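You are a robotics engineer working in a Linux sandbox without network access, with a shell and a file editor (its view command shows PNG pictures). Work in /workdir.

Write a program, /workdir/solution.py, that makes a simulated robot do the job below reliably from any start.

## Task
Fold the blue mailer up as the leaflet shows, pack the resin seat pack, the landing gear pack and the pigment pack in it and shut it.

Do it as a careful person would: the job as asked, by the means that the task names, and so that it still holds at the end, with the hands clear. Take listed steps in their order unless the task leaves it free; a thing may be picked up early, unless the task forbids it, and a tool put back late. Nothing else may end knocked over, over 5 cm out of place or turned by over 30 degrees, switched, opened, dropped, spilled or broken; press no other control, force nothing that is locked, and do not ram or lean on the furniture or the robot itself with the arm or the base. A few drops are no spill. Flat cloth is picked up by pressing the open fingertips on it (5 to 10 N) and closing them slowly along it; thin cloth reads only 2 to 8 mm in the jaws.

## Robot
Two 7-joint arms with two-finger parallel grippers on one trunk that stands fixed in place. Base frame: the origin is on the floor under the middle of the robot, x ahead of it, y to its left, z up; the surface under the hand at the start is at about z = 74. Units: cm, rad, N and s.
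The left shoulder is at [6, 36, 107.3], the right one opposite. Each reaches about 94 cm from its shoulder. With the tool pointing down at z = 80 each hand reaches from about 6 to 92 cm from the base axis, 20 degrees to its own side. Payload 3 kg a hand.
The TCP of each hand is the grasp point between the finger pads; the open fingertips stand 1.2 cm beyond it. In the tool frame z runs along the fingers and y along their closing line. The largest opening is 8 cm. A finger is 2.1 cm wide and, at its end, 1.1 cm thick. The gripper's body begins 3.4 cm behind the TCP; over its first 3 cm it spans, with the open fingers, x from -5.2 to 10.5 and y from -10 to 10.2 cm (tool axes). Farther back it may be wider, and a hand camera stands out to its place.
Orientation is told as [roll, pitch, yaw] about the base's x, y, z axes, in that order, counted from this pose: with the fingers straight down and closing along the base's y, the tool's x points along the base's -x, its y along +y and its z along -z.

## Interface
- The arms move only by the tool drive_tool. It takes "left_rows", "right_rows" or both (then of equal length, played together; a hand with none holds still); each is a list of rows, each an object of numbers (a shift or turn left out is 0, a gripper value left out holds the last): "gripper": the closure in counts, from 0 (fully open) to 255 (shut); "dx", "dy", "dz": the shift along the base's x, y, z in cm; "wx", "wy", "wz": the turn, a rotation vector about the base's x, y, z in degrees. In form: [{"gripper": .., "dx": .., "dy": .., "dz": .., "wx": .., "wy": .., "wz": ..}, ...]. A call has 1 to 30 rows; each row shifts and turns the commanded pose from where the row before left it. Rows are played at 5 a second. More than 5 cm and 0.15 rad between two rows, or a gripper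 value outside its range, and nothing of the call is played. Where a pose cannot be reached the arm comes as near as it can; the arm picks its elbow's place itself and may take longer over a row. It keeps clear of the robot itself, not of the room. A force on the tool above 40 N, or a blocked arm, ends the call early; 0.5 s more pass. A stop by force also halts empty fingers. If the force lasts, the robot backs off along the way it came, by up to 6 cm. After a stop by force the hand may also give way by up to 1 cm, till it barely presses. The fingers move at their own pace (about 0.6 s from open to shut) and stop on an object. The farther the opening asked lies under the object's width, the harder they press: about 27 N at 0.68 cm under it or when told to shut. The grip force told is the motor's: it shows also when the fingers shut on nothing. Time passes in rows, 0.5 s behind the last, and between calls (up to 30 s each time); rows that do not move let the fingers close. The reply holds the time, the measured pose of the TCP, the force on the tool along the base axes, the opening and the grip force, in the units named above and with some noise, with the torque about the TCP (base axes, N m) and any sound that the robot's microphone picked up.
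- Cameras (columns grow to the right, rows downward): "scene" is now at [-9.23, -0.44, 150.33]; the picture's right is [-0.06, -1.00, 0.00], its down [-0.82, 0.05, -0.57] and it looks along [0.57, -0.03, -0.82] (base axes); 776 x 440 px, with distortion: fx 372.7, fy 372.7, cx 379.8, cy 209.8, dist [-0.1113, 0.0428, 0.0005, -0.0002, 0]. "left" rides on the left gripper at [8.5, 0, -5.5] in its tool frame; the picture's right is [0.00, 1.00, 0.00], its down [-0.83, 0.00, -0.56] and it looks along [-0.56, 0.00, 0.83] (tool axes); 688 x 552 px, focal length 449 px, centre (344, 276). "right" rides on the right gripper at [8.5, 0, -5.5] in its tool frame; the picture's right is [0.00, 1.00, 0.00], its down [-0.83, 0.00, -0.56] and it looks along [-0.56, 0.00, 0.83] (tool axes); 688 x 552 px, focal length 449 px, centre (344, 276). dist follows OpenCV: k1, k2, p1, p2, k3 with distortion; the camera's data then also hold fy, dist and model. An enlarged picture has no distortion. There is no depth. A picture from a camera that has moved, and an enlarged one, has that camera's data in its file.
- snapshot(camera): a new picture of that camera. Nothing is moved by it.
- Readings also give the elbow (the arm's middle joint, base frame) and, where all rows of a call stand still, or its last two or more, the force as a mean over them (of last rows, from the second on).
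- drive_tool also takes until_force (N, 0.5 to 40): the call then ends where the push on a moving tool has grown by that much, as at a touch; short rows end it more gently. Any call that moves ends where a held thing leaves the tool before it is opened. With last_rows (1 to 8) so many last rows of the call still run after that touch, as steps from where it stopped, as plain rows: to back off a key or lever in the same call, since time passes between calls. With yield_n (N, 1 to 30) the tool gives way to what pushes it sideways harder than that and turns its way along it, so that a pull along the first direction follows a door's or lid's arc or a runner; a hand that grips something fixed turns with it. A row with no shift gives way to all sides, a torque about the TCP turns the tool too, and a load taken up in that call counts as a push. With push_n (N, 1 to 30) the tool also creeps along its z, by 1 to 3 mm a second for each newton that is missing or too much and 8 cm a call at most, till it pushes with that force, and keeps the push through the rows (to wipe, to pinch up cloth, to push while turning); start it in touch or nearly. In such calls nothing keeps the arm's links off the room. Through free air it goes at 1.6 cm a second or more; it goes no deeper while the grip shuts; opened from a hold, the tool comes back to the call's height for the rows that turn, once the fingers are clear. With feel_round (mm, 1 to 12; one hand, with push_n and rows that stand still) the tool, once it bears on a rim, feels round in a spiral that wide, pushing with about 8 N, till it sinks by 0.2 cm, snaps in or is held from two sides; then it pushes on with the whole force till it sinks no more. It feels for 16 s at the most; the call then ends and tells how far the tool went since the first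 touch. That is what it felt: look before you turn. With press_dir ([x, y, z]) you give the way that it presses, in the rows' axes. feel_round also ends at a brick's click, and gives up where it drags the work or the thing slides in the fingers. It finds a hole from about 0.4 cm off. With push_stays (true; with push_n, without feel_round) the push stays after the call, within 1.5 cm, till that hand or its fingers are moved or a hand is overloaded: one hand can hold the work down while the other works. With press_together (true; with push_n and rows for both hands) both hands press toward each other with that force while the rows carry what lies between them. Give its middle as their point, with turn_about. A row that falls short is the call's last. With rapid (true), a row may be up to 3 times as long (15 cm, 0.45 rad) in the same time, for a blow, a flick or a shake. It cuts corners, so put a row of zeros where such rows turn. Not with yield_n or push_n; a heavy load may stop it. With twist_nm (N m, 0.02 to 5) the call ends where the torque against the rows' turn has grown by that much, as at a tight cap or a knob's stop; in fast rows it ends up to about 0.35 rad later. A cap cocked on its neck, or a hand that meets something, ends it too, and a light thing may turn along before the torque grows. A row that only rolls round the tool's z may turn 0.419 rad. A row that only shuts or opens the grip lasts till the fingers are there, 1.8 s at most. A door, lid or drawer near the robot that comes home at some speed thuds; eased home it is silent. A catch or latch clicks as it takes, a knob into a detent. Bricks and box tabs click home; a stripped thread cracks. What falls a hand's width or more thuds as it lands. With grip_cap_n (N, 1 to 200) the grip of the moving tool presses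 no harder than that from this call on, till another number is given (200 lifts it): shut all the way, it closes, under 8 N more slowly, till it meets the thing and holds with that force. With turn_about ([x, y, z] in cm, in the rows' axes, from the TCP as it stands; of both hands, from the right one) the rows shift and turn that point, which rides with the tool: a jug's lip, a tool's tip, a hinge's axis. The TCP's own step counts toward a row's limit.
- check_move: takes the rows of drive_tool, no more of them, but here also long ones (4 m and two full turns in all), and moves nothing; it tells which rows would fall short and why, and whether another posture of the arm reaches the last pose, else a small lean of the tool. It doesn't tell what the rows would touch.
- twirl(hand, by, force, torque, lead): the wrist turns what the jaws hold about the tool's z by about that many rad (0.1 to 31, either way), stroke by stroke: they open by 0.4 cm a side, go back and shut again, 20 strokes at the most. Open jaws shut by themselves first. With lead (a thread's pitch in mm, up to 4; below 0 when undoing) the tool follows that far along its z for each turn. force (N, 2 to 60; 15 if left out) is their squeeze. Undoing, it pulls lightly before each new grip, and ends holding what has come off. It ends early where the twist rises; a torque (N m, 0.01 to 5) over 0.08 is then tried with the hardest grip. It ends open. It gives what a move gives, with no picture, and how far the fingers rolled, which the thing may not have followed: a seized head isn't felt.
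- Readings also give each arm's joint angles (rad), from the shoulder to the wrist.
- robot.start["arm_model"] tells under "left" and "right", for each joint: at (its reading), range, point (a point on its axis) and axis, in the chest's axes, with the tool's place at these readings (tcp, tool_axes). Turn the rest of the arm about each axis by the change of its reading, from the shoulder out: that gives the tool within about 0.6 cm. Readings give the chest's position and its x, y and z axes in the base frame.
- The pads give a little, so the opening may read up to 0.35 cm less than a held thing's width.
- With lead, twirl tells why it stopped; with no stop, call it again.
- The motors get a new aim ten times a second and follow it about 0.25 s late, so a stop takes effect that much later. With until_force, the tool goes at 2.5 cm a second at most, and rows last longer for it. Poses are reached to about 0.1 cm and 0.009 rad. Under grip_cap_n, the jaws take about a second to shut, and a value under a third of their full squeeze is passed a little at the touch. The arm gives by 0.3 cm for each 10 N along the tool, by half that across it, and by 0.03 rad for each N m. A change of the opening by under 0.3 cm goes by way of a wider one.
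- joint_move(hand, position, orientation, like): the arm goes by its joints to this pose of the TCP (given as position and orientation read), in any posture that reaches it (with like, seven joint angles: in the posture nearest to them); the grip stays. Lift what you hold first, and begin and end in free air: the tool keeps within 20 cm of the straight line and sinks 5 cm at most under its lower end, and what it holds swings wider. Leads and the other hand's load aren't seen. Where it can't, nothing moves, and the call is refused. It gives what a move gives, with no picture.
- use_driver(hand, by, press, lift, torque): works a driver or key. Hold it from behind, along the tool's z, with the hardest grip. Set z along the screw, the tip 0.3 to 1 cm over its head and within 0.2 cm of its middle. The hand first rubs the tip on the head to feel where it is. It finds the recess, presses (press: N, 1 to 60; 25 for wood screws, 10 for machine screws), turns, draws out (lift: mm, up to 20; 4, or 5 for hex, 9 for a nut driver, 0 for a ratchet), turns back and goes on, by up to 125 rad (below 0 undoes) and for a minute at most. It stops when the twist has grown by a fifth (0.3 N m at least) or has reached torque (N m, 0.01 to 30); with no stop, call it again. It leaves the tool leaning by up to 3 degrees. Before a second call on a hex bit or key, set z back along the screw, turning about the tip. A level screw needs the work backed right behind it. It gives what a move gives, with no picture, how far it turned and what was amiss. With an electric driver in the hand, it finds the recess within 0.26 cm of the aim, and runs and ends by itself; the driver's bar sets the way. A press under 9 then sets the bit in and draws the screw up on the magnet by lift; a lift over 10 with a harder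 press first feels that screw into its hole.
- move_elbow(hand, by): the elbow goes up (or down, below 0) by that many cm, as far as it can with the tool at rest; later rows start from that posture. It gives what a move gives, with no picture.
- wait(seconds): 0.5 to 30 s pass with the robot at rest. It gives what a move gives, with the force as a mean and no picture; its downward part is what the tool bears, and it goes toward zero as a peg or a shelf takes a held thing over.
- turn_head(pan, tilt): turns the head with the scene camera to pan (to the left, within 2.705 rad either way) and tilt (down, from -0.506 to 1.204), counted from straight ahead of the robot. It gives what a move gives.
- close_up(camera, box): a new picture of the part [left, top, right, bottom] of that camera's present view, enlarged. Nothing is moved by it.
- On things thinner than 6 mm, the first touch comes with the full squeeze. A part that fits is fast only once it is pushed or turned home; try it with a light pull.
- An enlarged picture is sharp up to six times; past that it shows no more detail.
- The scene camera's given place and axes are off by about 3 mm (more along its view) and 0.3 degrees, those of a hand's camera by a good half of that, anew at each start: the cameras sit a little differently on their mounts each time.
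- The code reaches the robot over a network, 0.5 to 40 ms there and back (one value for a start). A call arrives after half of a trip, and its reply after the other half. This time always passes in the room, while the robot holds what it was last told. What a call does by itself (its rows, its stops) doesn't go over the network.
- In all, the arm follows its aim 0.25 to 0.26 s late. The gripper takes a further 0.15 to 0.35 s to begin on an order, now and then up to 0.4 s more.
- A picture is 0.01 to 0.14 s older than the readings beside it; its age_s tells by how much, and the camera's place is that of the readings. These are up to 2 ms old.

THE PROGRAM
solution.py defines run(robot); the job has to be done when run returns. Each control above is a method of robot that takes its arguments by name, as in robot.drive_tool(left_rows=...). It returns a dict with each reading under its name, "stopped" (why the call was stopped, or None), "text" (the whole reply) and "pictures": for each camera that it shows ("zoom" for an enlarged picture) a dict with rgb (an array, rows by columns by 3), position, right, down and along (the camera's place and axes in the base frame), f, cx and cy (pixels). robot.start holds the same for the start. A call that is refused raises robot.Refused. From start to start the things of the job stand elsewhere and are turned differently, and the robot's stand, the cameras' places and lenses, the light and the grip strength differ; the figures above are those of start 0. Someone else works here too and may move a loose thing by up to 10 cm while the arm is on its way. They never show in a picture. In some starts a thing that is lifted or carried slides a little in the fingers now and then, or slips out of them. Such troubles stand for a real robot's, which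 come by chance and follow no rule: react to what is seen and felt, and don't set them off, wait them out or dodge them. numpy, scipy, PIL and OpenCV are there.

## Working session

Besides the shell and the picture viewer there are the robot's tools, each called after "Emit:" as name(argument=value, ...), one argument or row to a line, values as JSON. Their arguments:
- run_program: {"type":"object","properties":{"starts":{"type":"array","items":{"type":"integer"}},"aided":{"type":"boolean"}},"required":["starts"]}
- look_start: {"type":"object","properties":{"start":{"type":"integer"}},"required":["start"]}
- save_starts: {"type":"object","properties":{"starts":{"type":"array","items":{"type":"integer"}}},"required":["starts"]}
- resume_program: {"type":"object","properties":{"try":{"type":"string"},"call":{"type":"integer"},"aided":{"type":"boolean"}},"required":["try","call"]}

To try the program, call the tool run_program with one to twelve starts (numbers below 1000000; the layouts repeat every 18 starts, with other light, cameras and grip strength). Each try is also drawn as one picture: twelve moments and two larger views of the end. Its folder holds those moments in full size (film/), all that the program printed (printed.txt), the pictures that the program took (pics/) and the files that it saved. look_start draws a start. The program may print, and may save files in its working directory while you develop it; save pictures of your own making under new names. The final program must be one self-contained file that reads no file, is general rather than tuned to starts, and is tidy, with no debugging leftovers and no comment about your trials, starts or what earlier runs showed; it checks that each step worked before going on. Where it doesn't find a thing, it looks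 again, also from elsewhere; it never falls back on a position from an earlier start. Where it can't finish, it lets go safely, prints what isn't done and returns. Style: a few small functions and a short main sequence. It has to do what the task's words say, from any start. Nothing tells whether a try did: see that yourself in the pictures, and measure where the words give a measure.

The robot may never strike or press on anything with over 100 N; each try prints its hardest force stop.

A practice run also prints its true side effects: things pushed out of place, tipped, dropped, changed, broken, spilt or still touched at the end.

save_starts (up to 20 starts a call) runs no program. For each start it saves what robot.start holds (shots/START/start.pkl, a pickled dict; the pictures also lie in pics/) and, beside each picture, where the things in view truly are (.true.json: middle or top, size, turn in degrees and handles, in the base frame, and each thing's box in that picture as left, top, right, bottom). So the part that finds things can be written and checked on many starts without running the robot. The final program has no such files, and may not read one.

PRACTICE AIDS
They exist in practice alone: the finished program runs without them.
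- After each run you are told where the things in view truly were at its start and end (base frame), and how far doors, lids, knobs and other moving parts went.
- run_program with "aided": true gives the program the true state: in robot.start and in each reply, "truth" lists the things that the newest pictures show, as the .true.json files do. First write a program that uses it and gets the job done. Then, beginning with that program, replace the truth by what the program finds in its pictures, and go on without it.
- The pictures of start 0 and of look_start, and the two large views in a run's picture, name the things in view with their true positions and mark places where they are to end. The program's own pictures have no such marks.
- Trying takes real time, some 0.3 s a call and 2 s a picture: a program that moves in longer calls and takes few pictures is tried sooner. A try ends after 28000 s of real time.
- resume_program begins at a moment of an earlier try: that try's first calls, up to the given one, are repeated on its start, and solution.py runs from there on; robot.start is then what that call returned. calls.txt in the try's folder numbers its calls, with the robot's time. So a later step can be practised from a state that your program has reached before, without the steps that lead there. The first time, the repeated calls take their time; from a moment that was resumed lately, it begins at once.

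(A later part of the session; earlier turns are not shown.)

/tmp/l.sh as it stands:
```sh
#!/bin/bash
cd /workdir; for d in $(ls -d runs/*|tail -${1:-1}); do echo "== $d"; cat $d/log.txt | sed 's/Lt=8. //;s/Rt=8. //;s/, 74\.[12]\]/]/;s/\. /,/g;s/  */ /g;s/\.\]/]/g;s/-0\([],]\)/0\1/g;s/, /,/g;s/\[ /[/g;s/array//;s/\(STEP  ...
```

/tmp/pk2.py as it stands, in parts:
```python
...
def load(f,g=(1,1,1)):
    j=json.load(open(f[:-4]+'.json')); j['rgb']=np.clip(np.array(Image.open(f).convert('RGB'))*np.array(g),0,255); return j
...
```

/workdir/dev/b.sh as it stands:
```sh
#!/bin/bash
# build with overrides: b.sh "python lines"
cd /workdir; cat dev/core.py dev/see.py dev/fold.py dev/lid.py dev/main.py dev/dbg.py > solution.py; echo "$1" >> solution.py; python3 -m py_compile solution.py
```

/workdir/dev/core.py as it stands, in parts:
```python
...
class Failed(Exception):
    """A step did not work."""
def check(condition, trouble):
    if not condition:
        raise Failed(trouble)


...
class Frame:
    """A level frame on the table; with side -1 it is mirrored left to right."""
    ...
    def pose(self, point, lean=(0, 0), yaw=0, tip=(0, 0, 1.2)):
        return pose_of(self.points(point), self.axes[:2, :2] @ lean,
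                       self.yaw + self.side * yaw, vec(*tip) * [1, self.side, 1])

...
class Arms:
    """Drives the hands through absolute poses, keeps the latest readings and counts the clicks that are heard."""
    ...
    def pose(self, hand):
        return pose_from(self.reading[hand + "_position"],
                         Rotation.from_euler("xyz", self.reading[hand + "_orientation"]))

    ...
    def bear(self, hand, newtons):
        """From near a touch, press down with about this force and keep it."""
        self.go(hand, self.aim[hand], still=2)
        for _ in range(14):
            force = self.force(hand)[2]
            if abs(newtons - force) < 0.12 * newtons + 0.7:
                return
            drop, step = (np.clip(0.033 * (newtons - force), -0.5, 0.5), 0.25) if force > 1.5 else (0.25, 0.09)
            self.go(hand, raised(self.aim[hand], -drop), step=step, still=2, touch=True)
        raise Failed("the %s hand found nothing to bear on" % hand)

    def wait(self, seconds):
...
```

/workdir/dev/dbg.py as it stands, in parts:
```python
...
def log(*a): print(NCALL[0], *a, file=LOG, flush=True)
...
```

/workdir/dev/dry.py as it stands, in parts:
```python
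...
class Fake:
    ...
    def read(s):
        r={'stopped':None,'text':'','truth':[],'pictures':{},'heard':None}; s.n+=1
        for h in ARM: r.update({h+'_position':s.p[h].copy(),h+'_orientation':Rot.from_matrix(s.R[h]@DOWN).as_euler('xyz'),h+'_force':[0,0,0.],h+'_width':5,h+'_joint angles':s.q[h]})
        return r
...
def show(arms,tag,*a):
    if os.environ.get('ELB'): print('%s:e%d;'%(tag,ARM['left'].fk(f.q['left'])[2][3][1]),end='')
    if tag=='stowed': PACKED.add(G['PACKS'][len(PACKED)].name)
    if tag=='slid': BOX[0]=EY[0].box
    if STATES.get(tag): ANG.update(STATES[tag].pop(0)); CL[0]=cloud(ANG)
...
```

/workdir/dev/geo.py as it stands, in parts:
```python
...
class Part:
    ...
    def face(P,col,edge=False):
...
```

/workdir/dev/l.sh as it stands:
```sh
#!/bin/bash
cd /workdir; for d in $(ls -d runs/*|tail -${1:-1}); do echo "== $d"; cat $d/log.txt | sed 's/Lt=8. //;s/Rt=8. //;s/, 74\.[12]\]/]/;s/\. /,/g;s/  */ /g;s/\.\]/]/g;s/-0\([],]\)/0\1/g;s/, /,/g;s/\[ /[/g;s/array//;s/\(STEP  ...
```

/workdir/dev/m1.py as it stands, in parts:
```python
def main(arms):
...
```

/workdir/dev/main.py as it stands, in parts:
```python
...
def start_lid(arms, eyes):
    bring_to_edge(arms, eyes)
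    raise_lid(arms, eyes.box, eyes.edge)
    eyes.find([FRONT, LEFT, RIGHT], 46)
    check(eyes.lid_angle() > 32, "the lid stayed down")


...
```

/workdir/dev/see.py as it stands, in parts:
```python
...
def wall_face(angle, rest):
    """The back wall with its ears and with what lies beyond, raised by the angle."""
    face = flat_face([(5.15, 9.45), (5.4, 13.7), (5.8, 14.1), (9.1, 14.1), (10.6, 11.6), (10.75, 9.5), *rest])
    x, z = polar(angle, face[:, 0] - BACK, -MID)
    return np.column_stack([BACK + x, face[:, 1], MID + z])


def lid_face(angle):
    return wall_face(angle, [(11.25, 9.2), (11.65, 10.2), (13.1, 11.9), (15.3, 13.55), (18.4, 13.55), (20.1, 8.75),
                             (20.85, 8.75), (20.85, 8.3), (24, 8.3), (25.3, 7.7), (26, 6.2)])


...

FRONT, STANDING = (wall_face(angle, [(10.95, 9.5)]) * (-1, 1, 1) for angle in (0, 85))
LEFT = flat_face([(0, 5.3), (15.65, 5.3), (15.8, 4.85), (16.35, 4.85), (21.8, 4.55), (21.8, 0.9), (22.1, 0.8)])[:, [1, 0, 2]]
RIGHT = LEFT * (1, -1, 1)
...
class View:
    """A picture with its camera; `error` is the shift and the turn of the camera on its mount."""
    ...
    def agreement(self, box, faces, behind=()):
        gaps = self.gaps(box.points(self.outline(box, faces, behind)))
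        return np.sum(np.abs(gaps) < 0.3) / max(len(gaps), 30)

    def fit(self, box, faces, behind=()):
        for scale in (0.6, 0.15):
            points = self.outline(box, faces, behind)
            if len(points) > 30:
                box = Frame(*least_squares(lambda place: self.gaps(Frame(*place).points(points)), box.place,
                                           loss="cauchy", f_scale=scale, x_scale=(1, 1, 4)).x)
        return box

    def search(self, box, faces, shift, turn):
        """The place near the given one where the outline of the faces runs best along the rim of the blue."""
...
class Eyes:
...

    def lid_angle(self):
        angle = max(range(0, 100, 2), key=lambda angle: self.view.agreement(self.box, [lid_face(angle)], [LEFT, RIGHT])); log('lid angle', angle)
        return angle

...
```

```bash
cd /workdir; awk -v s="== runs/104_start35" '/^==/{p=($0==s);next} p' /tmp/all.txt | cut -c1-250 | head -60; echo; awk -v s="== runs/104_start32" '/^==/{p=($0==s);next} p' /tmp/all.txt | grep -B12 -A25 TROUBLE | cut -c1-200; grep -n "^==\|limit" /tmp/all.txt | cut -c1-200
```

```text
0 STEP find the mailer 
6 find 22 [59.03 12.42 28.76] 0.98 ('err',([-0.17,-0.48,-0.24]))
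13 find 0 [59.04 12.42 28.75] 0.98 ('err',([-0.16,-0.48,-0.25]))
13 cal [-0.01 -0.01 0.16 0.09 0.01 -0.21 0.3 0.24 -0.4 -0.01 -0.03 -0.06] ('err',([0.1 ,-0.12,-0.16])) ['0.97','1.00','0.99']
13 edge 39.5
13 STEP raise the lid 
14 find 0 [59.29 12.79 28.85] 0.97 ('err',([0.09,-0.11,-0.15]))
19 tips down | | [59.2,12.9] -61.0 0 FL [1,-1,2] FR [0,0,3] w 0.00 0.00 e48
24 slid | | [50.1,21.1] -87.0 0 FL [1,2,0] FR [-1,-2,0] w 0.00 0.00 e51
30 find 0 [50.18 21.07 2.91] 0.97 ('err',([-0.02,-0.03,-0.09]))
35 tips down | | [50.2,21.1] -87.0 0 FL [-1,0,3] FR [1,-1,2] w 0.00 0.00 e52
39 slid | | [45.6,21.2] -90.0 0 FL [3,0,3] FR [2,-1,3] w 0.00 0.00 e53
45 find 0 [45.31 21.16 -0.18] 0.97 ('err',([-0.09,-0.04,-0.18]))
55 held | F=-2 | [45.4,21.3] -90.0 0 FR [-4,-5,24] w 0.00 6.59 e55
57 rocked | F=-9 | [45.3,21.3,75.1] -90.0 8 FR [0,0,8] w 0.00 6.68 e55
59 under | F=-8 Lw=-4 | [45.2,21.2,75.1] -91.0 9 FL [2,2,0] FR [-2,0,7] w 0.00 6.68 e54
61 down | B=10 F=-2 lid=7 | [45.4,21.2] -91.0 0 FL [0,2,-1] FR [-7,-7,26] w 0.00 6.56 e54
64 lid up | B=89 F=-2 flap=2 lid=9 | [45.5,21.2] -92.0 0 FR [-4,-5,24] w 0.00 6.56 e57
66 lid rest | B=46 F=-2 | [45.5,21.2] -92.0 0 FR [-4,-6,25] w 0.00 6.57 e57
73 find 0 [45.39 21.02 -1.58] 0.98 ('err',([-0.01,-0.08,0.42]))
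73 lid angle 46
73 STEP fold the front wall 
74 find 0 [45.37 21.04 -1.57] 0.98 ('err',([-0.03,-0.06,0.43]))
84 held | B=46 | [45.4,21.1] -92.0 0 FL [-4,-1,26] w 0.00 7.98 e52
85 stopped in row 27 (left hand): the force on the tool passed its limit at 40 N (the reading [2,-0.6 5.7] [-0.3 -0.1 -0.4]
85 TROUBLE a move was stopped: stopped in row 27 (left hand): the force on the tool passed its limit at 40 N (the readings are from after the stop); the commanded pose is
86 trouble | B=42 F=66 | [47.7,21.6] -77.0 0 FL [2,-1,6] w 1.38 7.98 e52
95 find 0 [45.61 21.72 1.31] 0.11 ('err',([-2.89,-0.58,-15.69]))
95 find 12 [48.5 22.16 17.56] 0.62 ('err',([0,,-0.14,0.56]))
97 stopped in row 4 (right hand): the force on the tool passed its limit at 40 N (the reading [0.3 -0.6 0.1] [-0.8 -1,0.1]
97 TROUBLE a move was stopped: stopped in row 4 (right hand): the force on the tool passed its limit at 40 N (the readings are from after the stop); the commanded pose is
98 trouble | B=42 F=48 | [48.5,22.3] -73.0 0 w 2.90 7.98 Rsing e56
104 find 0 [48.5 22.2 17.57] 0.61 ('err',([0,,-0.1 ,0.57]))
106 stopped in row 4 (right hand): the force on the tool passed its limit at 40 N (the reading [0.5 -0.2 0.5] [-0.3 -0.2 0.1]
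106 TROUBLE a move was stopped: stopped in row 4 (right hand): the force on the tool passed its limit at 40 N (the readings are from after the stop); the commanded pose i
107 trouble | B=42 F=48 | [48.5,22.3] -73.0 0 w 4.39 7.98 Rsing e56
113 find 0 [48.52 22.16 17.57] 0.61 ('err',([0.02,-0.14,0.57]))
115 stopped in row 4 (right hand): the force on the tool passed its limit at 40 N (the reading [-0.7 0.2 -0.3] [-0.2 -0.9 -0.3]
115 TROUBLE a move was stopped: stopped in row 4 (right hand): the force on the tool passed its limit at 40 N (the readings are from after the stop); the commanded pose i
116 trouble | B=42 F=46 | [48.6,22.3] -72.0 0 w 5.90 7.98 Rsing e56

392 find 0 [48.98 19.02 13.87] 0.72 ('err',([-0.02,0.02,-0.13]))
392 card? (7.4,-5,18.7) [2.2 2.19 2.19]
392 STEP fold the left wing 
393 find 0 [48.98 19.02 13.89] 0.71 ('err',([-0.02,0.02,-0.11]))
399 carried | B=82 F=90 Li=99 flap=65 | [48.0,29.9] -97.0 0 w 3.97 3.96 e62
402 find 0 [47.91 29.84 -6.82] 0.93 ('err',([-0.09,-0.06,0.18]))
409 behind wing | B=82 F=90 Ri=98 | [47.9,29.8] -97.0 0 FR [0,-4,13] w 0.00 0.28 Rsing e63
412 wing 90 | B=86 F=90 Li=99 Lw=88 Ri=98 flap=65 lid=2 | [48.0,29.8] -97.0 1 FL [2,4,-1] FR [-2,-2,12] w 0.00 0.28 Rsing e64
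415 wing 135 | B=83 F=90 Li=99 Lw=135 flap=65 lid=-2 | [48.0,29.7] -97.0 0 FR [1,0,11] w 4.20 0.28 Rsing e63
420 wing free | B=84 F=90 Li=99 Lw=94 | [47.9,29.8] -97.0 0 FR [0,-2,12] w 5.01 0.28 Rsing e64
422 STEP fold the right wing 
427 find 0 [47.89 29.69 -6.82] 0.86 ('err',([-0.01,-0.01,0.18]))
444 TROUBLE the left hand found nothing to bear on
445 trouble | B=84 F=90 Li=99 Lw=94 Ri=98 flap=65 | [47.8,29.5] -97.0 0 FL [-2,-1,15] w 0.85 3.96 e49
451 find 0 [47.73 29.57 -6.95] 0.90 ('err',([-0.07,0.07,0.05]))
461 behind wing | B=84 F=90 Li=99 Lw=94 Ri=98 | [47.7,29.5] -97.0 0 FL [0,0,15] w 0.92 0.00 e48
465 wing 90 | F=90 Li=99 Lw=94 Ri=98 Rw=88 lid=2 | [47.7,29.5,74.3] -97.0 1 FL [1,1,11] FR [-1,-3,1] w 0.92 0.00 e48
470 wing 135 | F=90 Li=99 Lw=94 Ri=98 Rw=137 flap=65 lid=-3 | [47.8,29.5] -96.0 0 FL [1,0,8] w 0.92 4.23 e47
475 wing free | B=84 F=90 Li=98 Lw=94 Ri=98 Rw=93 | [47.7,29.5] -97.0 0 FL [1,0,10] w 0.92 4.99 e48
478 STEP shut the lid 
483 find 0 [47.63 29.37 -7.14] 0.91 ('err',([0.03,-0.03,-0.14]))
485 over corner | B=84 Li=98 Lw=94 Ri=98 Rw=93 flap=65 | [47.6,29.4] -97.0 0 w 4.36 4.99 e53
488 lid 87 | B=91 F=89 Li=98 Lw=94 Ri=98 Rw=93 flap=94 lid=86 | [47.2,29.5] -97.0 0 FL [-2,0,2] w 4.36 4.99 e60
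498 lid pressed | B=91 F=89 Li=98 Lw=94 Ri=98 Rw=93 flap=88 lid=91 | [47.2,29.6] -97.0 0 FL [-3,1,11] w 4.36 4.99 e60
500 lifted | B=91 F=89 Li=98 Lw=94 Ri=98 Rw=93 flap=88 lid=91 | [47.2,29.6] -97.0 0 w 4.40 4.99 e60
510 lid down | B=91 F=89 Li=98 Lw=94 Ri=98 Rw=93 flap=88 lid=91 | [47.2,29.6] -97.0 0 FL [-2,2,9] w 0.01 4.99 e60
513 lifted | B=91 F=89 Li=98 Lw=94 Ri=98 Rw=93 flap=88 lid=91 | [47.2,29.6] -97.0 0 w 0.01 4.99 e60
516 find 0 [47.06 29.51 -7.57] 0.90 ('err',([-0.14,-0.09,-0.57]))
518 shut? [0.98 0.98 -2.88]
1:== runs/104_start18
153:== runs/104_start19
307:== runs/104_start25
460:== runs/104_start29
525:206 stopped in row 3 (left hand): the force on the tool passed its limit at 40 N (the readings [0.5 1.7 4.5] [0.4 -0.6 1,]
614:== runs/104_start31
765:== runs/104_start32
919:== runs/104_start33
1067:== runs/104_start35
1092:85 stopped in row 27 (left hand): the force on the tool passed its limit at 40 N (the reading [2,-0.6 5.7] [-0.3 -0.1 -0.4]
1093:85 TROUBLE a move was stopped: stopped in row 27 (left hand): the force on the tool passed its limit at 40 N (the readings are from after the stop); the commanded pose is
1097:97 stopped in row 4 (right hand): the force on the tool passed its limit at 40 N (the reading [0.3 -0.6 0.1] [-0.8 -1,0.1]
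1098:97 TROUBLE a move was stopped: stopped in row 4 (right hand): the force on the tool passed its limit at 40 N (the readings are from after the stop); the commanded pose is
1101:106 stopped in row 4 (right hand): the force on the tool passed its limit at 40 N (the reading [0.5 -0.2 0.5] [-0.3 -0.2 0.1]
1102:106 TROUBLE a move was stopped: stopped in row 4 (right hand): the force on the tool passed its limit at 40 N (the readings are from after the stop); the commanded pose i
1105:115 stopped in row 4 (right hand): the force on the tool passed its limit at 40 N (the reading [-0.7 0.2 -0.3] [-0.2 -0.9 -0.3]
1106:115 TROUBLE a move was stopped: stopped in row 4 (right hand): the force on the tool passed its limit at 40 N (the readings are from after the stop); the commanded pose i
```

```bash
cd /workdir; grep "STEP fold the front" runs/104_start35/log.txt; for d in runs/094* runs/103* runs/104*; do echo $d $(grep -A6 "STEP fold the front" $d/log.txt | grep " held\|front over" | sed 's/.*| \(\[.*\] -*[0-9.]*\) [0-9]* FL/\1 FL/; s/, 74\.[0-9]//; s/ w .*//' | tr '\n' ' '); done; sed -n 80,90p runs/104_start35/calls.txt; ls runs/104_start35/film runs/104_start35/pics | head -60
```

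```text
73 STEP fold the front wall [[0.301, 0.244, -0.402, -0.007, -0.03, -0.056], [45.39, 21.02, -1.58], 39.5, [195, 104, 564, 315]]
runs/094_start10 [50.6, 20.7] -92.0 FL [ 3. 1. 25.] FR [-0. -0. 1.] [50.9, 20.5] -89.0 FL [ 4. -3. 24.] FR [-3. 1. 11.]
runs/094_start12 [40.8, 21.3] -92.0 FL [-2. 1. 27.] FR [ 0. -1. 0.] [41.2, 21.1] -90.0 FL [ 2. -3. 26.] FR [-4. 1. 11.]
runs/094_start2 [50.6, 21.1] -92.0 FL [-2. 2. 28.] FR [ 0. 0. -0.] [51.0, 20.9] -89.0 FL [ 3. -2. 26.] FR [-3. 4. 11.]
runs/094_start3 [36.4, 21.3] -91.0 FL [ 1. -3. 28.] FR [-0. 0. 0.] [36.6, 21.2] -90.0 FL [ 4. -2. 28.] FR [-4. 1. 13.]
runs/094_start4 [55.7, 21.2] -92.0 FL [-3. 2. 26.] FR [ 0. -0. -1.] [56.2, 21.0] -89.0 FL [ 4. -2. 23.] FR [-4. 1. 11.]
runs/094_start5 [50.7, 21.0] -91.0 FL [-2. 2. 29.] FR [-0. -0. 0.] [51.2, 20.7] -88.0 FL [ 4. -2. 26.] FR [-2. 2. 12.]
runs/094_start6 [45.6, 20.6] -92.0 FL [-2. 2. 31.] FR [ 0. -0. -0.] [45.9, 20.4] -90.0 FL [ 2. -2. 29.] FR [-5. 1. 10.]
runs/094_start9 [45.7, 20.9] -91.0 FL [-1. 2. 26.] FR [1. 1. 1.] [46.2, 20.7] -87.0 FL [ 5. -2. 21.] FR [-3. 1. 10.]
runs/103_start10 [50.5, 20.6] -92.0 FL [-1. 1. 25.] FR [-0. 1. 0.] [50.9, 20.4] -90.0 FL [ 4. -4. 23.] FR [-3. 3. 11.]
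runs/103_start24 [45.3, 20.7] -91.0 FL [ 5. 2. 24.] FR [1. 1. 0.] [45.7, 20.5] -87.0 FL [ 6. -3. 22.] FR [-2. 2. 14.]
runs/103_start26 [55.6, 20.3] -91.0 FL [-3. 2. 30.] FR [0. 1. 0.] [56.1, 20.0] -88.0 FL [ 3. -2. 26.] FR [-4. 2. 11.]
runs/103_start29 [50.7, 20.9] -91.0 FL [-2. 3. 30.] FR [ 0. -1. 1.] [51.1, 20.7] -88.0 FL [ 3. -2. 26.] FR [-4. -0. 12.]
runs/103_start31 [45.7, 21.0] -92.0 FL [-1. 2. 27.] FR [-0. 0. 0.] [46.0, 20.8] -89.0 FL [ 5. -3. 26.] FR [-3. 3. 12.]
runs/103_start33 [55.6, 20.5] -92.0 FL [-0. -1. 23.] FR [ 1. 0. -0.] [56.2, 20.3] -88.0 FL [ 5. -2. 21.] FR [-2. 3. 12.]
runs/103_start34 [50.7, 21.0] -91.0 FL [ 0. -1. 24.] FR [ 1. -0. -1.] [51.1, 20.8] -88.0 FL [ 4. -3. 24.] FR [-4. 2. 11.]
runs/103_start35 [45.5, 20.9] -92.0 FL [ 0. -2. 23.] FR [-0. -0. -1.] [45.9, 20.8] -89.0 FL [ 4. -3. 22.] FR [-5. 2. 12.]
runs/104_start18 [36.4, 20.6] -92.0 FL [ 0. -0. 29.] FR [ 0. -0. 0.] [36.7, 20.5] -90.0 FL [ 3. -3. 28.] FR [-3. 4. 11.]
runs/104_start19 [50.7, 20.7] -91.0 FL [-1. -1. 26.] FR [-0. -0. 0.] [51.0, 20.5] -89.0 FL [ 3. -3. 23.] FR [-2. 0. 11.]
runs/104_start25 [36.4, 20.8] -92.0 FL [ 1. -2. 28.] FR [ 1. 0. -1.] [36.6, 20.7] -91.0 FL [ 2. -3. 27.] FR [-3. 3. 11.]
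runs/104_start29 [50.7, 21.0] -91.0 FL [-2. 0. 25.] FR [-0. -0. 0.] [51.3, 20.7] -87.0 FL [ 5. -3. 22.] FR [-3. 1. 12.]
runs/104_start31 [45.6, 20.7] -92.0 FL [ 0. 1. 26.] FR [0. 0. 1.] [46.0, 20.6] -90.0 FL [ 4. -4. 26.] FR [-4. -0. 9.]
runs/104_start32 [45.6, 21.4] -91.0 FL [ 2. 1. 24.] FR [-0. -0. 0.] [46.0, 21.2] -88.0 FL [ 5. -2. 22.] FR [-2. 0. 14.]
runs/104_start33 [55.6, 20.8] -92.0 FL [-2. 1. 26.] FR [-0. 0. 0.] [56.0, 20.6] -89.0 FL [ 4. -2. 20.] FR [-3. 2. 12.]
runs/104_start35 [45.4, 21.1] -92.0 FL [-4. -1. 26.] FR [ 1. -1. 1.]
80 139.5 s drive_tool
81 140.8 s drive_tool
82 141.9 s drive_tool
83 143.0 s drive_tool
84 143.0 s snapshot
85 148.8 s drive_tool
86 148.8 s snapshot
87 150.4 s drive_tool
88 151.1 s drive_tool
89 152.8 s drive_tool
90 154.5 s drive_tool
runs/104_start35/film:
00_0s.png
01_29s.png
02_47s.png
03_64s.png
04_80s.png
05_94s.png
06_97s.png
07_113s.png
08_138s.png
09_169s.png
10_186s.png
11_212s.png

runs/104_start35/pics:
000_left.json
000_left.png
000_right.json
000_right.png
000_scene.json
000_scene.png
007_zoom.json
007_zoom.png
010_left.json
010_left.png
012_left.json
012_left.png
016_zoom.json
016_zoom.png
017_zoom.json
017_zoom.png
021_scene.json
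021_scene.png
022_right.json
022_right.png
023_left.json
023_left.png
027_scene.json
027_scene.png
028_right.json
028_right.png
029_left.json
029_left.png
036_zoom.json
036_zoom.png
040_scene.json
040_scene.png
041_right.json
041_right.png
042_left.json
042_left.png
044_scene.json
044_scene.png
045_right.json
045_right.png
046_left.json
046_left.png
053_zoom.json
053_zoom.png
066_scene.json
```

View /workdir/runs/104_start35/film.png

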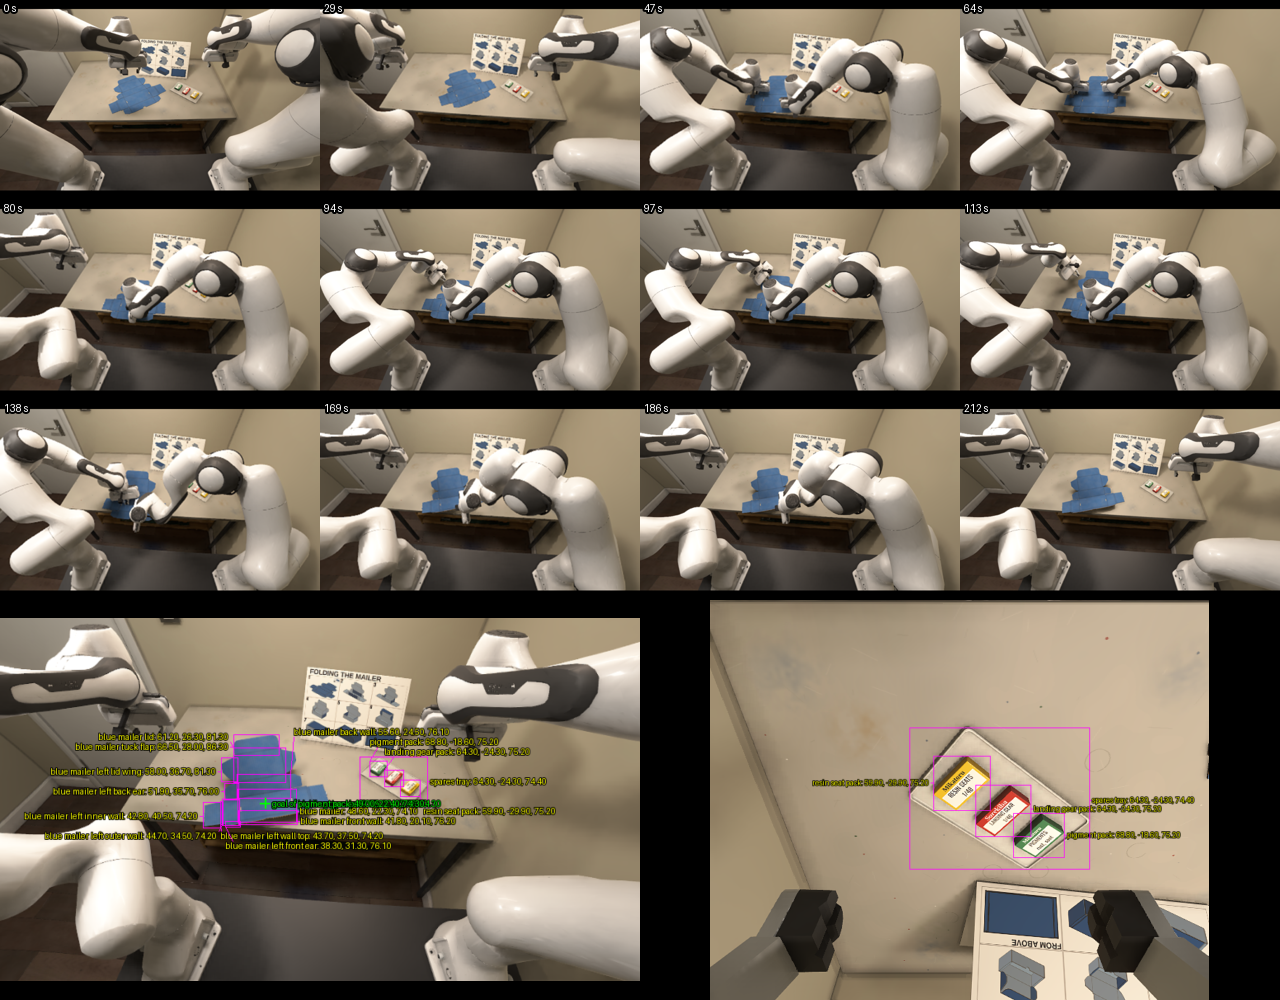

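```bash
cd /workdir; cat > dev/x3.py <<'E'
FIRST, LAST, STATE = 2, 3, [[0.301, 0.244, -0.402, -0.007, -0.03, -0.056], [45.39, 21.02, -1.58], 39.5, [195, 104, 564, 315]]
_go = Arms.go
def go(self, hand, *poses, **o):
    if len(poses) == 31:
        for k in range(0, 31, 2):
            _go(self, hand, *poses[k:k + 2], **o); show(self, 'a%d' % (5 * k + 5)); log(self.pose('left')[:3], self.reading['right_joint angles'])
        return
    return _go(self, hand, *poses, **o)
Arms.go = go
E
dev/b.sh "$(cat dev/x3.py)"
```

```text
(no output)
```

Emit:
resume_program(
  try="104_start35",
  call=73,
  aided=true,
)

```text
start 35: the program ran to its end; ended at 183 s after 54 calls; force stops 0; side effects: none; picture: runs/105_start35/film.png
truly, at the start (base frame, cm): blue mailer middle [59.2, 12.9, 74.1], turned -61.0 degrees; resin seat pack middle [59.9, -29.9, 75.2], turned 139.0 degrees; blue mailer inside top [59.6, 13.1, 74.3], turned -61.0 degrees; landing gear pack middle [64.3, -24.3, 75.2], turned 142.0 degrees; pigment pack middle [68.8, -18.6, 75.2], turned 145.0 degrees; blue mailer front wall middle [52.2, 9.0, 74.1], turned to 0.0 degrees (shut 90.0, open 0.0); blue mailer left front ear middle [46.7, 19.4, 74.1], turned to -0.0 degrees (shut 90.0, open 0.0); blue mailer left outer wall middle [53.1, 24.0, 74.1], turned to -0.0 degrees (shut 90.0, open 0.0); spares tray middle [64.3, -24.3, 74.4], turned 142.0 degrees; blue mailer left wall top middle [51.6, 26.9, 74.1], turned to -0.0 degrees (shut 90.0, open 0.0); blue mailer back wall middle [66.3, 16.7, 74.1], turned to -0.0 degrees (shut 90.0, open 0.0); blue mailer left back ear middle [60.5, 27.0, 74.1], turned to 0.0 degrees (shut 90.0, open 0.0); blue mailer left inner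 wall middle [50.1, 29.6, 74.1], turned to -0.0 degrees (shut 90.0, open 0.0); blue mailer right front ear middle [57.9, -1.2, 74.1], turned to -0.0 degrees (shut 90.0, open 0.0); blue mailer right outer wall middle [65.4, 1.7, 74.1], turned to -0.0 degrees (shut 90.0, open 0.0); blue mailer right back ear middle [71.8, 6.4, 74.1], turned to 0.0 degrees (shut 90.0, open 0.0)
truly, at the end (base frame, cm): blue mailer middle [45.7, 21.3, 74.1], turned -90.0 degrees; resin seat pack middle [59.9, -29.9, 75.2], turned 139.0 degrees; blue mailer inside top [46.1, 21.3, 74.3], turned -90.0 degrees; landing gear pack middle [64.3, -24.3, 75.2], turned 142.0 degrees; pigment pack middle [68.8, -18.6, 75.2], turned 145.0 degrees; blue mailer left lid wing middle [58.5, 32.2, 81.7], turned to -1.3 degrees (shut 90.0, open 0.0); blue mailer left inner wall middle [45.6, 40.4, 74.2], turned to -0.0 degrees (shut 90.0, open 0.0); blue mailer left wall top middle [45.6, 37.3, 74.2], turned to 0.0 degrees (shut 90.0, open 0.0); blue mailer left back ear middle [52.7, 33.1, 76.1], turned to 1.1 degrees (shut 90.0, open 0.0); blue mailer left front ear middle [39.8, 32.9, 76.9], turned to -17.3 degrees (shut 90.0, open 0.0); blue mailer left outer wall middle [45.6, 34.0, 74.2], turned to 0.0 degrees (shut 90.0, open 0.0); spares tray middle [64.3, -24.3, 74.4], turned 142.0 degrees; blue mailer tuck flap middle [63.8, 21.4, 87.1], turned to 1.3 degrees (shut 90.0, open 0.0); blue mailer lid middle [58.5, 21.3, 81.7], turned to 0.5 degrees (shut 90.0, open 0.0); blue mailer back wall middle [52.9, 21.3, 76.2], turned to 44.4 degrees (shut 90.0, open 0.0); blue mailer front wall middle [40.5, 21.3, 77.0], turned to 88.4 degrees (shut 90.0, open 0.0)
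truly, parts that move: blue mailer front wall turns from 90 (shut) to 0 (open) degrees: 0 at the start, -9.1 to 148.8 on the way, 88.4 at the end; blue mailer left front ear turns from 90 (shut) to 0 (open) degrees: -0 at the start, -36 to 0.2 on the way, -17.3 at the end; blue mailer left outer wall turns from 90 (shut) to 0 (open) degrees: -0 at the start, -0.1 to 0.1 on the way, 0 at the end; blue mailer left wall top turns from 90 (shut) to 0 (open) degrees: -0 at the start, -0 to -0 on the way, 0 at the end; blue mailer back wall turns from 90 (shut) to 0 (open) degrees: -0 at the start, -0.2 to 89.4 on the way, 44.4 at the end; blue mailer left back ear turns from 90 (shut) to 0 (open) degrees: 0 at the start, 0 to 1.2 on the way, 1.1 at the end; blue mailer left inner wall turns from 90 (shut) to 0 (open) degrees: -0 at the start, -0.1 to -0 on the way, -0 at the end; blue mailer right front ear turns from 90 (shut) to 0 (open) degrees: -0 at the start, -36 to 1.3 on the way, -17.3 at the end
The mailer is folded, packed and shut.
```

```bash
cd /workdir; /tmp/l.sh 1
```

```text
== runs/105_start35
0 STEP fold the front wall 
1 find 0 [45.41 20.98 -1.65] 0.97 ('err',([-0.09,-0.12,0.35]))
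10 held | B=46 | [45.4,21.1] -92.0 0 FL [2,-1,28] w 0.00 7.99 e52
12 a5 | B=46 F=4 | [45.4,21.1] -92.0 0 FL [1,-2,26] FR [-3,0,-1] w 0.00 7.99 e52
12 [46.45 26.26 75.77] [0.665,0.74,0.368,1.972,-1.663,0.532,0.874]
14 a15 | B=46 F=14 | [45.4,21.1] -92.0 0 FL [2,-1,27] FR [-3,-1,-3] w 0.00 7.99 e52
14 [46.45 26.26 75.77] [0.66,0.716,0.375,1.986,-1.641,0.534,0.853]
16 a25 | B=46 F=23 | [45.4,21.1] -92.0 0 FL [1,-2,26] FR [-2,0,-3] w 0.00 7.99 e52
16 [46.46 26.25 75.77] [0.661,0.684,0.377,2.002,-1.641,0.546,0.853]
18 a35 | B=46 F=34 | [45.4,21.1] -91.0 0 FL [1,-2,27] FR [-2,1,-3] w 0.00 7.99 e52
18 [46.47 26.25 75.77] [0.661,0.66,0.377,2.012,-1.635,0.557,0.852]
20 a45 | B=46 F=43 | [45.5,21.0] -91.0 0 FL [2,-1,26] FR [-3,2,-3] w 0.00 7.99 e52
20 [46.49 26.23 75.77] [0.658,0.634,0.374,2.028,-1.644,0.559,0.857]
22 a55 | B=46 F=53 | [45.5,21.0] -91.0 0 FL [2,-3,27] FR [-2,2,-3] w 0.00 7.99 e52
22 [46.49 26.23 75.77] [0.654,0.609,0.367,2.04,-1.674,0.559,0.883]
24 a65 | B=45 F=59 | [45.6,21.0] -90.0 0 FL [3,-4,27] FR [-3,1,-4] w 0.00 7.99 e52
24 [46.53 26.15 75.76] [0.641,0.597,0.36,2.047,-1.712,0.527,0.913]
26 a75 | B=45 F=69 | [45.7,21.0] -90.0 0 FL [3,-3,26] FR [-4,1,-2] w 0.00 7.99 e51
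26 [46.54 26.15 75.76] [0.62,0.588,0.353,2.049,-1.758,0.487,0.939]
28 a85 | B=45 F=77 | [45.7,21.0] -90.0 0 FL [3,-4,27] FR [-4,1,-1] w 0.00 7.99 e51
28 [46.54 26.15 75.76] [0.607,0.588,0.347,2.046,-1.805,0.461,0.981]
30 a95 | B=45 F=87 | [45.7,21.0] -90.0 0 FL [2,-2,26] FR [-4,2,1] w 0.00 7.99 e51
30 [46.54 26.15 75.76] [0.586,0.595,0.342,2.035,-1.864,0.424,1.023]
32 a105 | B=45 F=98 | [45.7,21.0] -90.0 0 FL [3,-3,26] FR [-5,1,2] w 0.00 7.99 e52
32 [46.54 26.16 75.76] [0.56,0.606,0.335,2.021,-1.913,0.374,1.045]
34 a115 | B=45 F=107 | [45.7,21.0] -90.0 0 FL [3,-4,26] FR [-4,3,2] w 0.00 7.99 e52
34 [46.54 26.16 75.76] [0.531,0.62,0.337,2.007,-1.984,0.332,1.101]
36 a125 | B=45 F=117 | [45.7,21.0] -90.0 0 FL [4,-2,26] FR [-2,2,2] w 0.00 7.99 e52
36 [46.54 26.16 75.76] [0.497,0.639,0.344,1.991,-2.061,0.293,1.155]
38 a135 | B=45 F=128 | [45.7,21.0] -90.0 0 FL [3,-2,26] FR [-3,2,3] w 0.00 7.99 e52
38 [46.54 26.16 75.76] [0.468,0.661,0.349,1.967,-2.11,0.255,1.182]
40 a145 | B=45 F=137 Lfe=-4 Rfe=-4 | [45.7,21.0] -90.0 0 FL [4,-4,26] FR [-4,2,8] w 0.00 7.98 e52
40 [46.54 26.16 75.76] [0.459,0.686,0.339,1.943,-2.087,0.218,1.147]
42 a155 | B=45 F=140 | [45.7,21.0] -90.0 0 FL [3,-4,26] FR [-6,2,10] w 0.00 7.99 e52
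42 [46.54 26.16 75.76] [0.463,0.698,0.326,1.93,-2.049,0.192,1.112]
43 [-6.4 -0.1 10,]
44 [-5.9 2.6 14,]
46 front over | B=45 F=149 Lfe=-36 Rfe=-36 | [45.7,21.0] -90.0 0 FL [4,-4,25] FR [-4,3,12] w 0.00 7.98 e52
48 front back | B=45 F=88 Lfe=-17 Rfe=-17 | [45.7,21.0] -90.0 0 FL [4,-2,26] w 0.00 7.99 e52
54 find 0 [45.77 21.19 0.32] 0.95 ('err',([0.07,-0.11,0.32]))
54 card? (-8.2,-5,2.2) [1.51 1.55]
```

```bash
cd /workdir; grep -A12 " rolled" runs/094_start10/log.txt | cut -c1-200; cat /tmp/lib2.py; cat /tmp/r.sh; cat dev/s.py
```

```text
192 rolled | B=84 F=89 Lbe=94 Lfe=97 Li=57 Lo=90 Lt=90 | [52.7, 34.2, 74.2] -78.0 0 FL [ 1. -1.  1.] FR [-2. -2. 14.] w 4.37 0.23 e61
195 pinch | B=84 F=89 Lbe=90 Lfe=90 Li=111 Lo=90 Lt=69 | [52.8, 34.2, 74.1] -78.0 0 FL [-1.  5.  3.] FR [-1. -3. 14.] w 0.87 0.23 e61
200 borne | B=84 F=89 Lbe=90 Lfe=90 Li=111 Lo=90 Lt=69 | [52.8, 34.2, 74.1] -78.0 0 FL [-5.  9. 21.] FR [-1. -2. 13.] w 0.87 0.23 e61
203 borne | B=84 F=89 Lbe=90 Lfe=90 Li=111 Lo=90 Lt=69 | [52.8, 34.1, 74.1] -78.0 0 FL [-7.  9. 29.] FR [-1. -1. 13.] w 0.87 0.23 e61
208 shut | F=89 Lbe=88 Lfe=89 Li=66 Lo=52 Lt=47 | [52.8, 34.2, 74.2] -78.0 0 FL [-1. -0.  0.] FR [ 1.  3. 12.] w 2.99 0.23 e58
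208 TROUBLE the left wall's tab did not click into its slot
211 trouble | F=89 Lbe=88 Lfe=89 Li=66 Lo=52 Lt=47 | [52.8, 34.2, 74.2] -78.0 0 FL [-1. -0.  0.] FR [ 1.  3. 12.] w 2.99 0.23 e58
220 find 0 [52.8  34.05 11.95] 0.68 ('err', array([ 0.  , -0.15, -0.05]))
229 ear150 | B=83 F=84 Lbe=88 Lfe=116 Li=65 Lo=81 Lt=47 | [55.3, 32.4, 74.1] -88.0 0 FL [-7. 24.  3.] FR [  8. -21.  11.] w 4.95 0.51 e68
231 TROUBLE the left hand did not catch the front ear
232 trouble | B=83 F=83 Lbe=88 Lfe=156 Li=64 Lo=82 Lt=46 | [54.6, 32.6, 74.1] -81.0 0 FL [-5. 32. 10.] FR [  6. -32.  14.] w 0.00 0.28 e68
241 find 0 [58.68 31.25 -3.65] 0.28 ('err', array([  3.88,  -0.45, -12.65]))
241 find 12 [54.81 31.56  9.17] 0.66 ('err', array([ 0.01, -0.14,  0.17]))
import sys; sys.path.insert(0,'/workdir/dev')
from chk import *
from scipy.optimize import least_squares
from scipy.spatial.transform import Rotation as Rot
np.set_printoptions(precision=2,suppress=True,linewidth=200)
import os; os.chdir('/tmp')
G={}; exec(open('/workdir/solution.py').read(),G); globals().update({k:v for k,v in G.items() if not k.startswith('__')})
def follow(h,poses,q=None):
    a=ARM[h]; cur=vec(*PARK[h]); q=a.ik(cur[:3],axes(cur),a.at if q is None else q,40,.03)[0]
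    for p in poses:
        for s in np.linspace(0,1,9)[1:]:
            x=cur+(p-cur)*s; q,e=a.ik(x[:3],axes(x),q,10,0.03)
        cur=p
    return q
def gap2(pl,ql,wl,pr,qr,wr):
    bl,br=balls('left',ql),balls('right',qr)
    D=np.linalg.norm(bl[:,None,:3]-br[None,:,:3],axis=2)-bl[:,3,None]-br[None,:,3]; i,j=np.unravel_index(D.argmin(),D.shape)
    d={'aa %d %d'%(i,j):D.min()}
    for n,b,po,w in (('Larm',bl,pr,wr),('Rarm',br,pl,wl)):
        P=np.vstack([pa.pts for k,pa in parts(w).items() if k!='link6'])@axes(po).T+po[:3]
        D=np.linalg.norm(b[:,None,:3]-P[None],axis=2)-b[:,3,None]; d[n+' %d'%(D.argmin()//len(P))]=D.min()
    return ' '.join('%s: %.1f;'%kv for kv in d.items())
#!/bin/bash
cd /workdir/dev; PYTHONPATH=$PYTHONPATH:/workdir/dev python3 "$@"
# contact sheet of the last run's pictures: s.py camera crop(l,t,r,b) cols width [first last]
import sys,glob; sys.path.insert(0,'/workdir')
from sheet import sheet
import os; d=sorted(glob.glob("/workdir/runs/"+os.environ.get("R","")+"*"))[-1]
a=sys.argv[1:]; f=sorted(glob.glob(d+'/pics/*_%s.png'%a[0]))
f=[x for x in f if '/000_' not in x]
if len(a)>4: f=eval('f[%s]'%a[4])
sheet(f,'/workdir/pics/s.png',int(a[2]),int(a[3]),eval(a[1]))
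```

```bash
cd /workdir; cp solution.py old/v105.py; python3 - <<'E'
def sub(p, a, b):
    s=open(p).read(); assert s.count(a)==1, (p, a, s.count(a)); open(p,'w').write(s.replace(a,b))
sub('dev/core.py', """        self.go(hand, self.aim[hand], still=2)
        for _ in range(14):
            force = self.force(hand)[2]
            if abs(newtons - force) < 0.12 * newtons + 0.7:
                return
""", """        self.go(hand, self.aim[hand], still=2, touch=True)
        for _ in range(14):
            force = self.force(hand)[2]
            if abs(newtons - force) < 0.12 * newtons + 0.7:
                break
""")
sub('dev/core.py', """        raise Failed("the %s hand found nothing to bear on" % hand)
""", """        check(self.force(hand)[2] > newtons / 2, "the %s hand found nothing to bear on" % hand)
""")
sub('dev/see.py', """FRONT, STANDING = (wall_face(angle, [(10.95, 9.5)]) * (-1, 1, 1) for angle in (0, 85))
""", """FRONT, STANDING = front_face(0), front_face(85)
""")
sub('dev/see.py', """def lid_face(angle):""", """def front_face(angle):
    return wall_face(angle, [(10.95, 9.5)]) * (-1, 1, 1)


def lid_face(angle):""")
sub('dev/see.py', """    def lid_angle(self):
        angle = max(range(0, 100, 2), key=lambda angle: self.view.agreement(self.box, [lid_face(angle)], [LEFT, RIGHT])); log('lid angle', angle)
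""", """    def angle(self, face, most=100):
        \"\"\"The angle at which a face stands in the latest picture.\"\"\"
        angle = max(range(0, most, 2), key=lambda angle: self.view.agreement(self.box, [face(angle)], [LEFT, RIGHT])); log('angle', face.__name__, angle)
""")
s=open('dev/main.py').read(); open('dev/main.py','w').write(s.replace("eyes.lid_angle()","eyes.angle(lid_face)"))
E
dev/b.sh ""; cat > /tmp/a.py <<'E'
exec(open('/tmp/lib2.py').read())
import json,glob,ast,re
from PIL import Image
def pic(f):
    d=json.load(open(f[:-4]+'.json')); d['rgb']=np.array(Image.open(f).convert('RGB')); return d
for run in ['104_start35','104_start18','104_start32','104_start33','104_start19','103_start24']:
    L=open('/workdir/runs/%s/log.txt'%run).read()
    st=ast.literal_eval(re.search(r'STEP fold the front wall (.*)',L)[1])
    fs=sorted(glob.glob('/workdir/runs/%s/pics/*_zoom.png'%run))
    for f in fs[5:9]:
        v=View(pic(f),st[0]); near=Frame(*st[1]); out=[]
        for faces,behind in (([FRONT,LEFT,RIGHT],[lid_face(46)]),([LEFT,RIGHT],[lid_face(46),FRONT])):
            for shift,turn in ((0,0),(12,32)):
                b=v.fit(v.search(near,faces+behind,shift,turn),faces,behind); sh=v.agreement(b,faces,behind)
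                if sh>.6: break
            out+= [b.place,'%.2f'%sh]
        ag=[v.agreement(b,[front_face(a)],[LEFT,RIGHT]) for a in range(0,60,2)]
        print(run,f[-12:],*out,2*np.argmax(ag),np.array(ag)[::3])
E
/tmp/r.sh /tmp/a.py
```

```text
104_start35 086_zoom.png [45.37 21.03 -1.64] 0.96 [45.49 21.03 -1.54] 0.97 0 [0.79 0.31 0.27 0.23 0.21 0.11 0.12 0.12 0.16 0.23]
104_start35 087_zoom.png [45.37 21.04 -1.56] 0.98 [45.48 21.04 -1.55] 0.98 0 [0.82 0.31 0.27 0.23 0.21 0.11 0.12 0.12 0.17 0.23]
104_start35 111_zoom.png [48.5  22.16 17.55] 0.62 [48.47 22.15 17.56] 1.00 48 [0.05 0.05 0.02 0.03 0.04 0.06 0.07 0.11 1.   0.  ]
104_start35 122_zoom.png [48.49 22.2  17.57] 0.61 [48.47 22.19 17.57] 0.99 48 [0.04 0.04 0.03 0.03 0.04 0.05 0.07 0.12 1.   0.  ]
104_start18 084_zoom.png [36.4  20.45 -1.71] 0.97 [36.45 20.44 -1.68] 0.99 2 [0.93 0.38 0.24 0.22 0.15 0.13 0.13 0.14 0.14 0.15]
104_start18 085_zoom.png [36.4  20.46 -1.69] 0.97 [36.45 20.45 -1.66] 0.99 2 [0.94 0.38 0.24 0.22 0.14 0.13 0.13 0.15 0.14 0.14]
104_start18 113_zoom.png [36.88 20.7   0.13] 0.62 [36.87 20.7   0.16] 0.99 58 [0.06 0.06 0.05 0.05 0.05 0.04 0.06 0.07 0.12 0.25]
104_start18 114_zoom.png [36.87 20.7   0.2 ] 0.61 [36.86 20.69  0.19] 0.99 58 [0.06 0.06 0.05 0.06 0.05 0.05 0.06 0.07 0.12 0.25]
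104_start32 084_zoom.png [45.47 21.38 -1.3 ] 0.98 [45.53 21.38 -1.26] 0.99 0 [0.92 0.37 0.28 0.2  0.14 0.11 0.1  0.13 0.15 0.2 ]
104_start32 086_zoom.png [45.46 21.38 -1.28] 0.98 [45.52 21.38 -1.26] 0.99 0 [0.91 0.37 0.28 0.2  0.14 0.11 0.09 0.12 0.15 0.2 ]
104_start32 115_zoom.png [45.99 21.36  2.08] 0.60 [45.98 21.37  2.06] 0.99 54 [0.05 0.04 0.06 0.06 0.05 0.07 0.07 0.11 0.23 0.98]
104_start32 116_zoom.png [45.99 21.4   2.06] 0.60 [45.98 21.4   2.06] 0.98 54 [0.05 0.04 0.06 0.06 0.05 0.07 0.07 0.11 0.24 0.98]
104_start33 084_zoom.png [55.6  20.57 -2.26] 0.93 [55.67 20.57 -2.19] 0.99 0 [0.85 0.25 0.19 0.16 0.14 0.12 0.12 0.16 0.23 0.07]
104_start33 085_zoom.png [55.59 20.61 -2.21] 0.93 [55.65 20.61 -2.17] 0.99 0 [0.85 0.25 0.19 0.15 0.14 0.1  0.12 0.16 0.23 0.07]
104_start33 113_zoom.png [56.15 20.78  0.87] 0.60 [56.13 20.77  0.86] 1.00 50 [0.03 0.03 0.04 0.03 0.04 0.04 0.07 0.12 0.45 0.23]
104_start33 114_zoom.png [56.14 20.81  0.91] 0.60 [56.11 20.8   0.88] 1.00 50 [0.03 0.03 0.04 0.03 0.03 0.04 0.06 0.13 0.44 0.33]
104_start19 085_zoom.png [50.59 20.67 -0.95] 0.96 [50.62 20.68 -0.94] 0.99 2 [0.92 0.32 0.25 0.19 0.14 0.11 0.13 0.15 0.17 0.17]
104_start19 086_zoom.png [50.58 20.67 -0.96] 0.96 [50.61 20.67 -0.93] 0.99 2 [0.92 0.32 0.25 0.19 0.17 0.14 0.13 0.16 0.16 0.17]
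104_start19 113_zoom.png [51.13 20.89  1.39] 0.60 [51.11 20.89  1.4 ] 1.00 52 [0.01 0.01 0.02 0.02 0.03 0.03 0.05 0.07 0.15 1.  ]
104_start19 114_zoom.png [51.12 20.88  1.4 ] 0.60 [51.1  20.88  1.41] 1.00 52 [0.01 0.02 0.03 0.04 0.03 0.04 0.06 0.08 0.16 1.  ]
103_start24 085_zoom.png [45.29 20.64 -1.67] 0.98 [45.38 20.65 -1.65] 0.98 0 [0.84 0.36 0.28 0.23 0.2  0.11 0.12 0.12 0.18 0.23]
103_start24 086_zoom.png [45.3  20.65 -1.69] 0.98 [45.37 20.65 -1.63] 0.98 0 [0.83 0.37 0.28 0.23 0.21 0.12 0.12 0.11 0.17 0.23]
103_start24 115_zoom.png [45.75 20.69  2.5 ] 0.60 [45.73 20.68  2.5 ] 0.98 54 [0.05 0.04 0.05 0.06 0.06 0.08 0.09 0.12 0.27 0.91]
103_start24 116_zoom.png [45.75 20.71  2.52] 0.60 [45.74 20.7   2.51] 0.98 54 [0.05 0.05 0.05 0.06 0.06 0.08 0.1  0.12 0.27 0.89]
```

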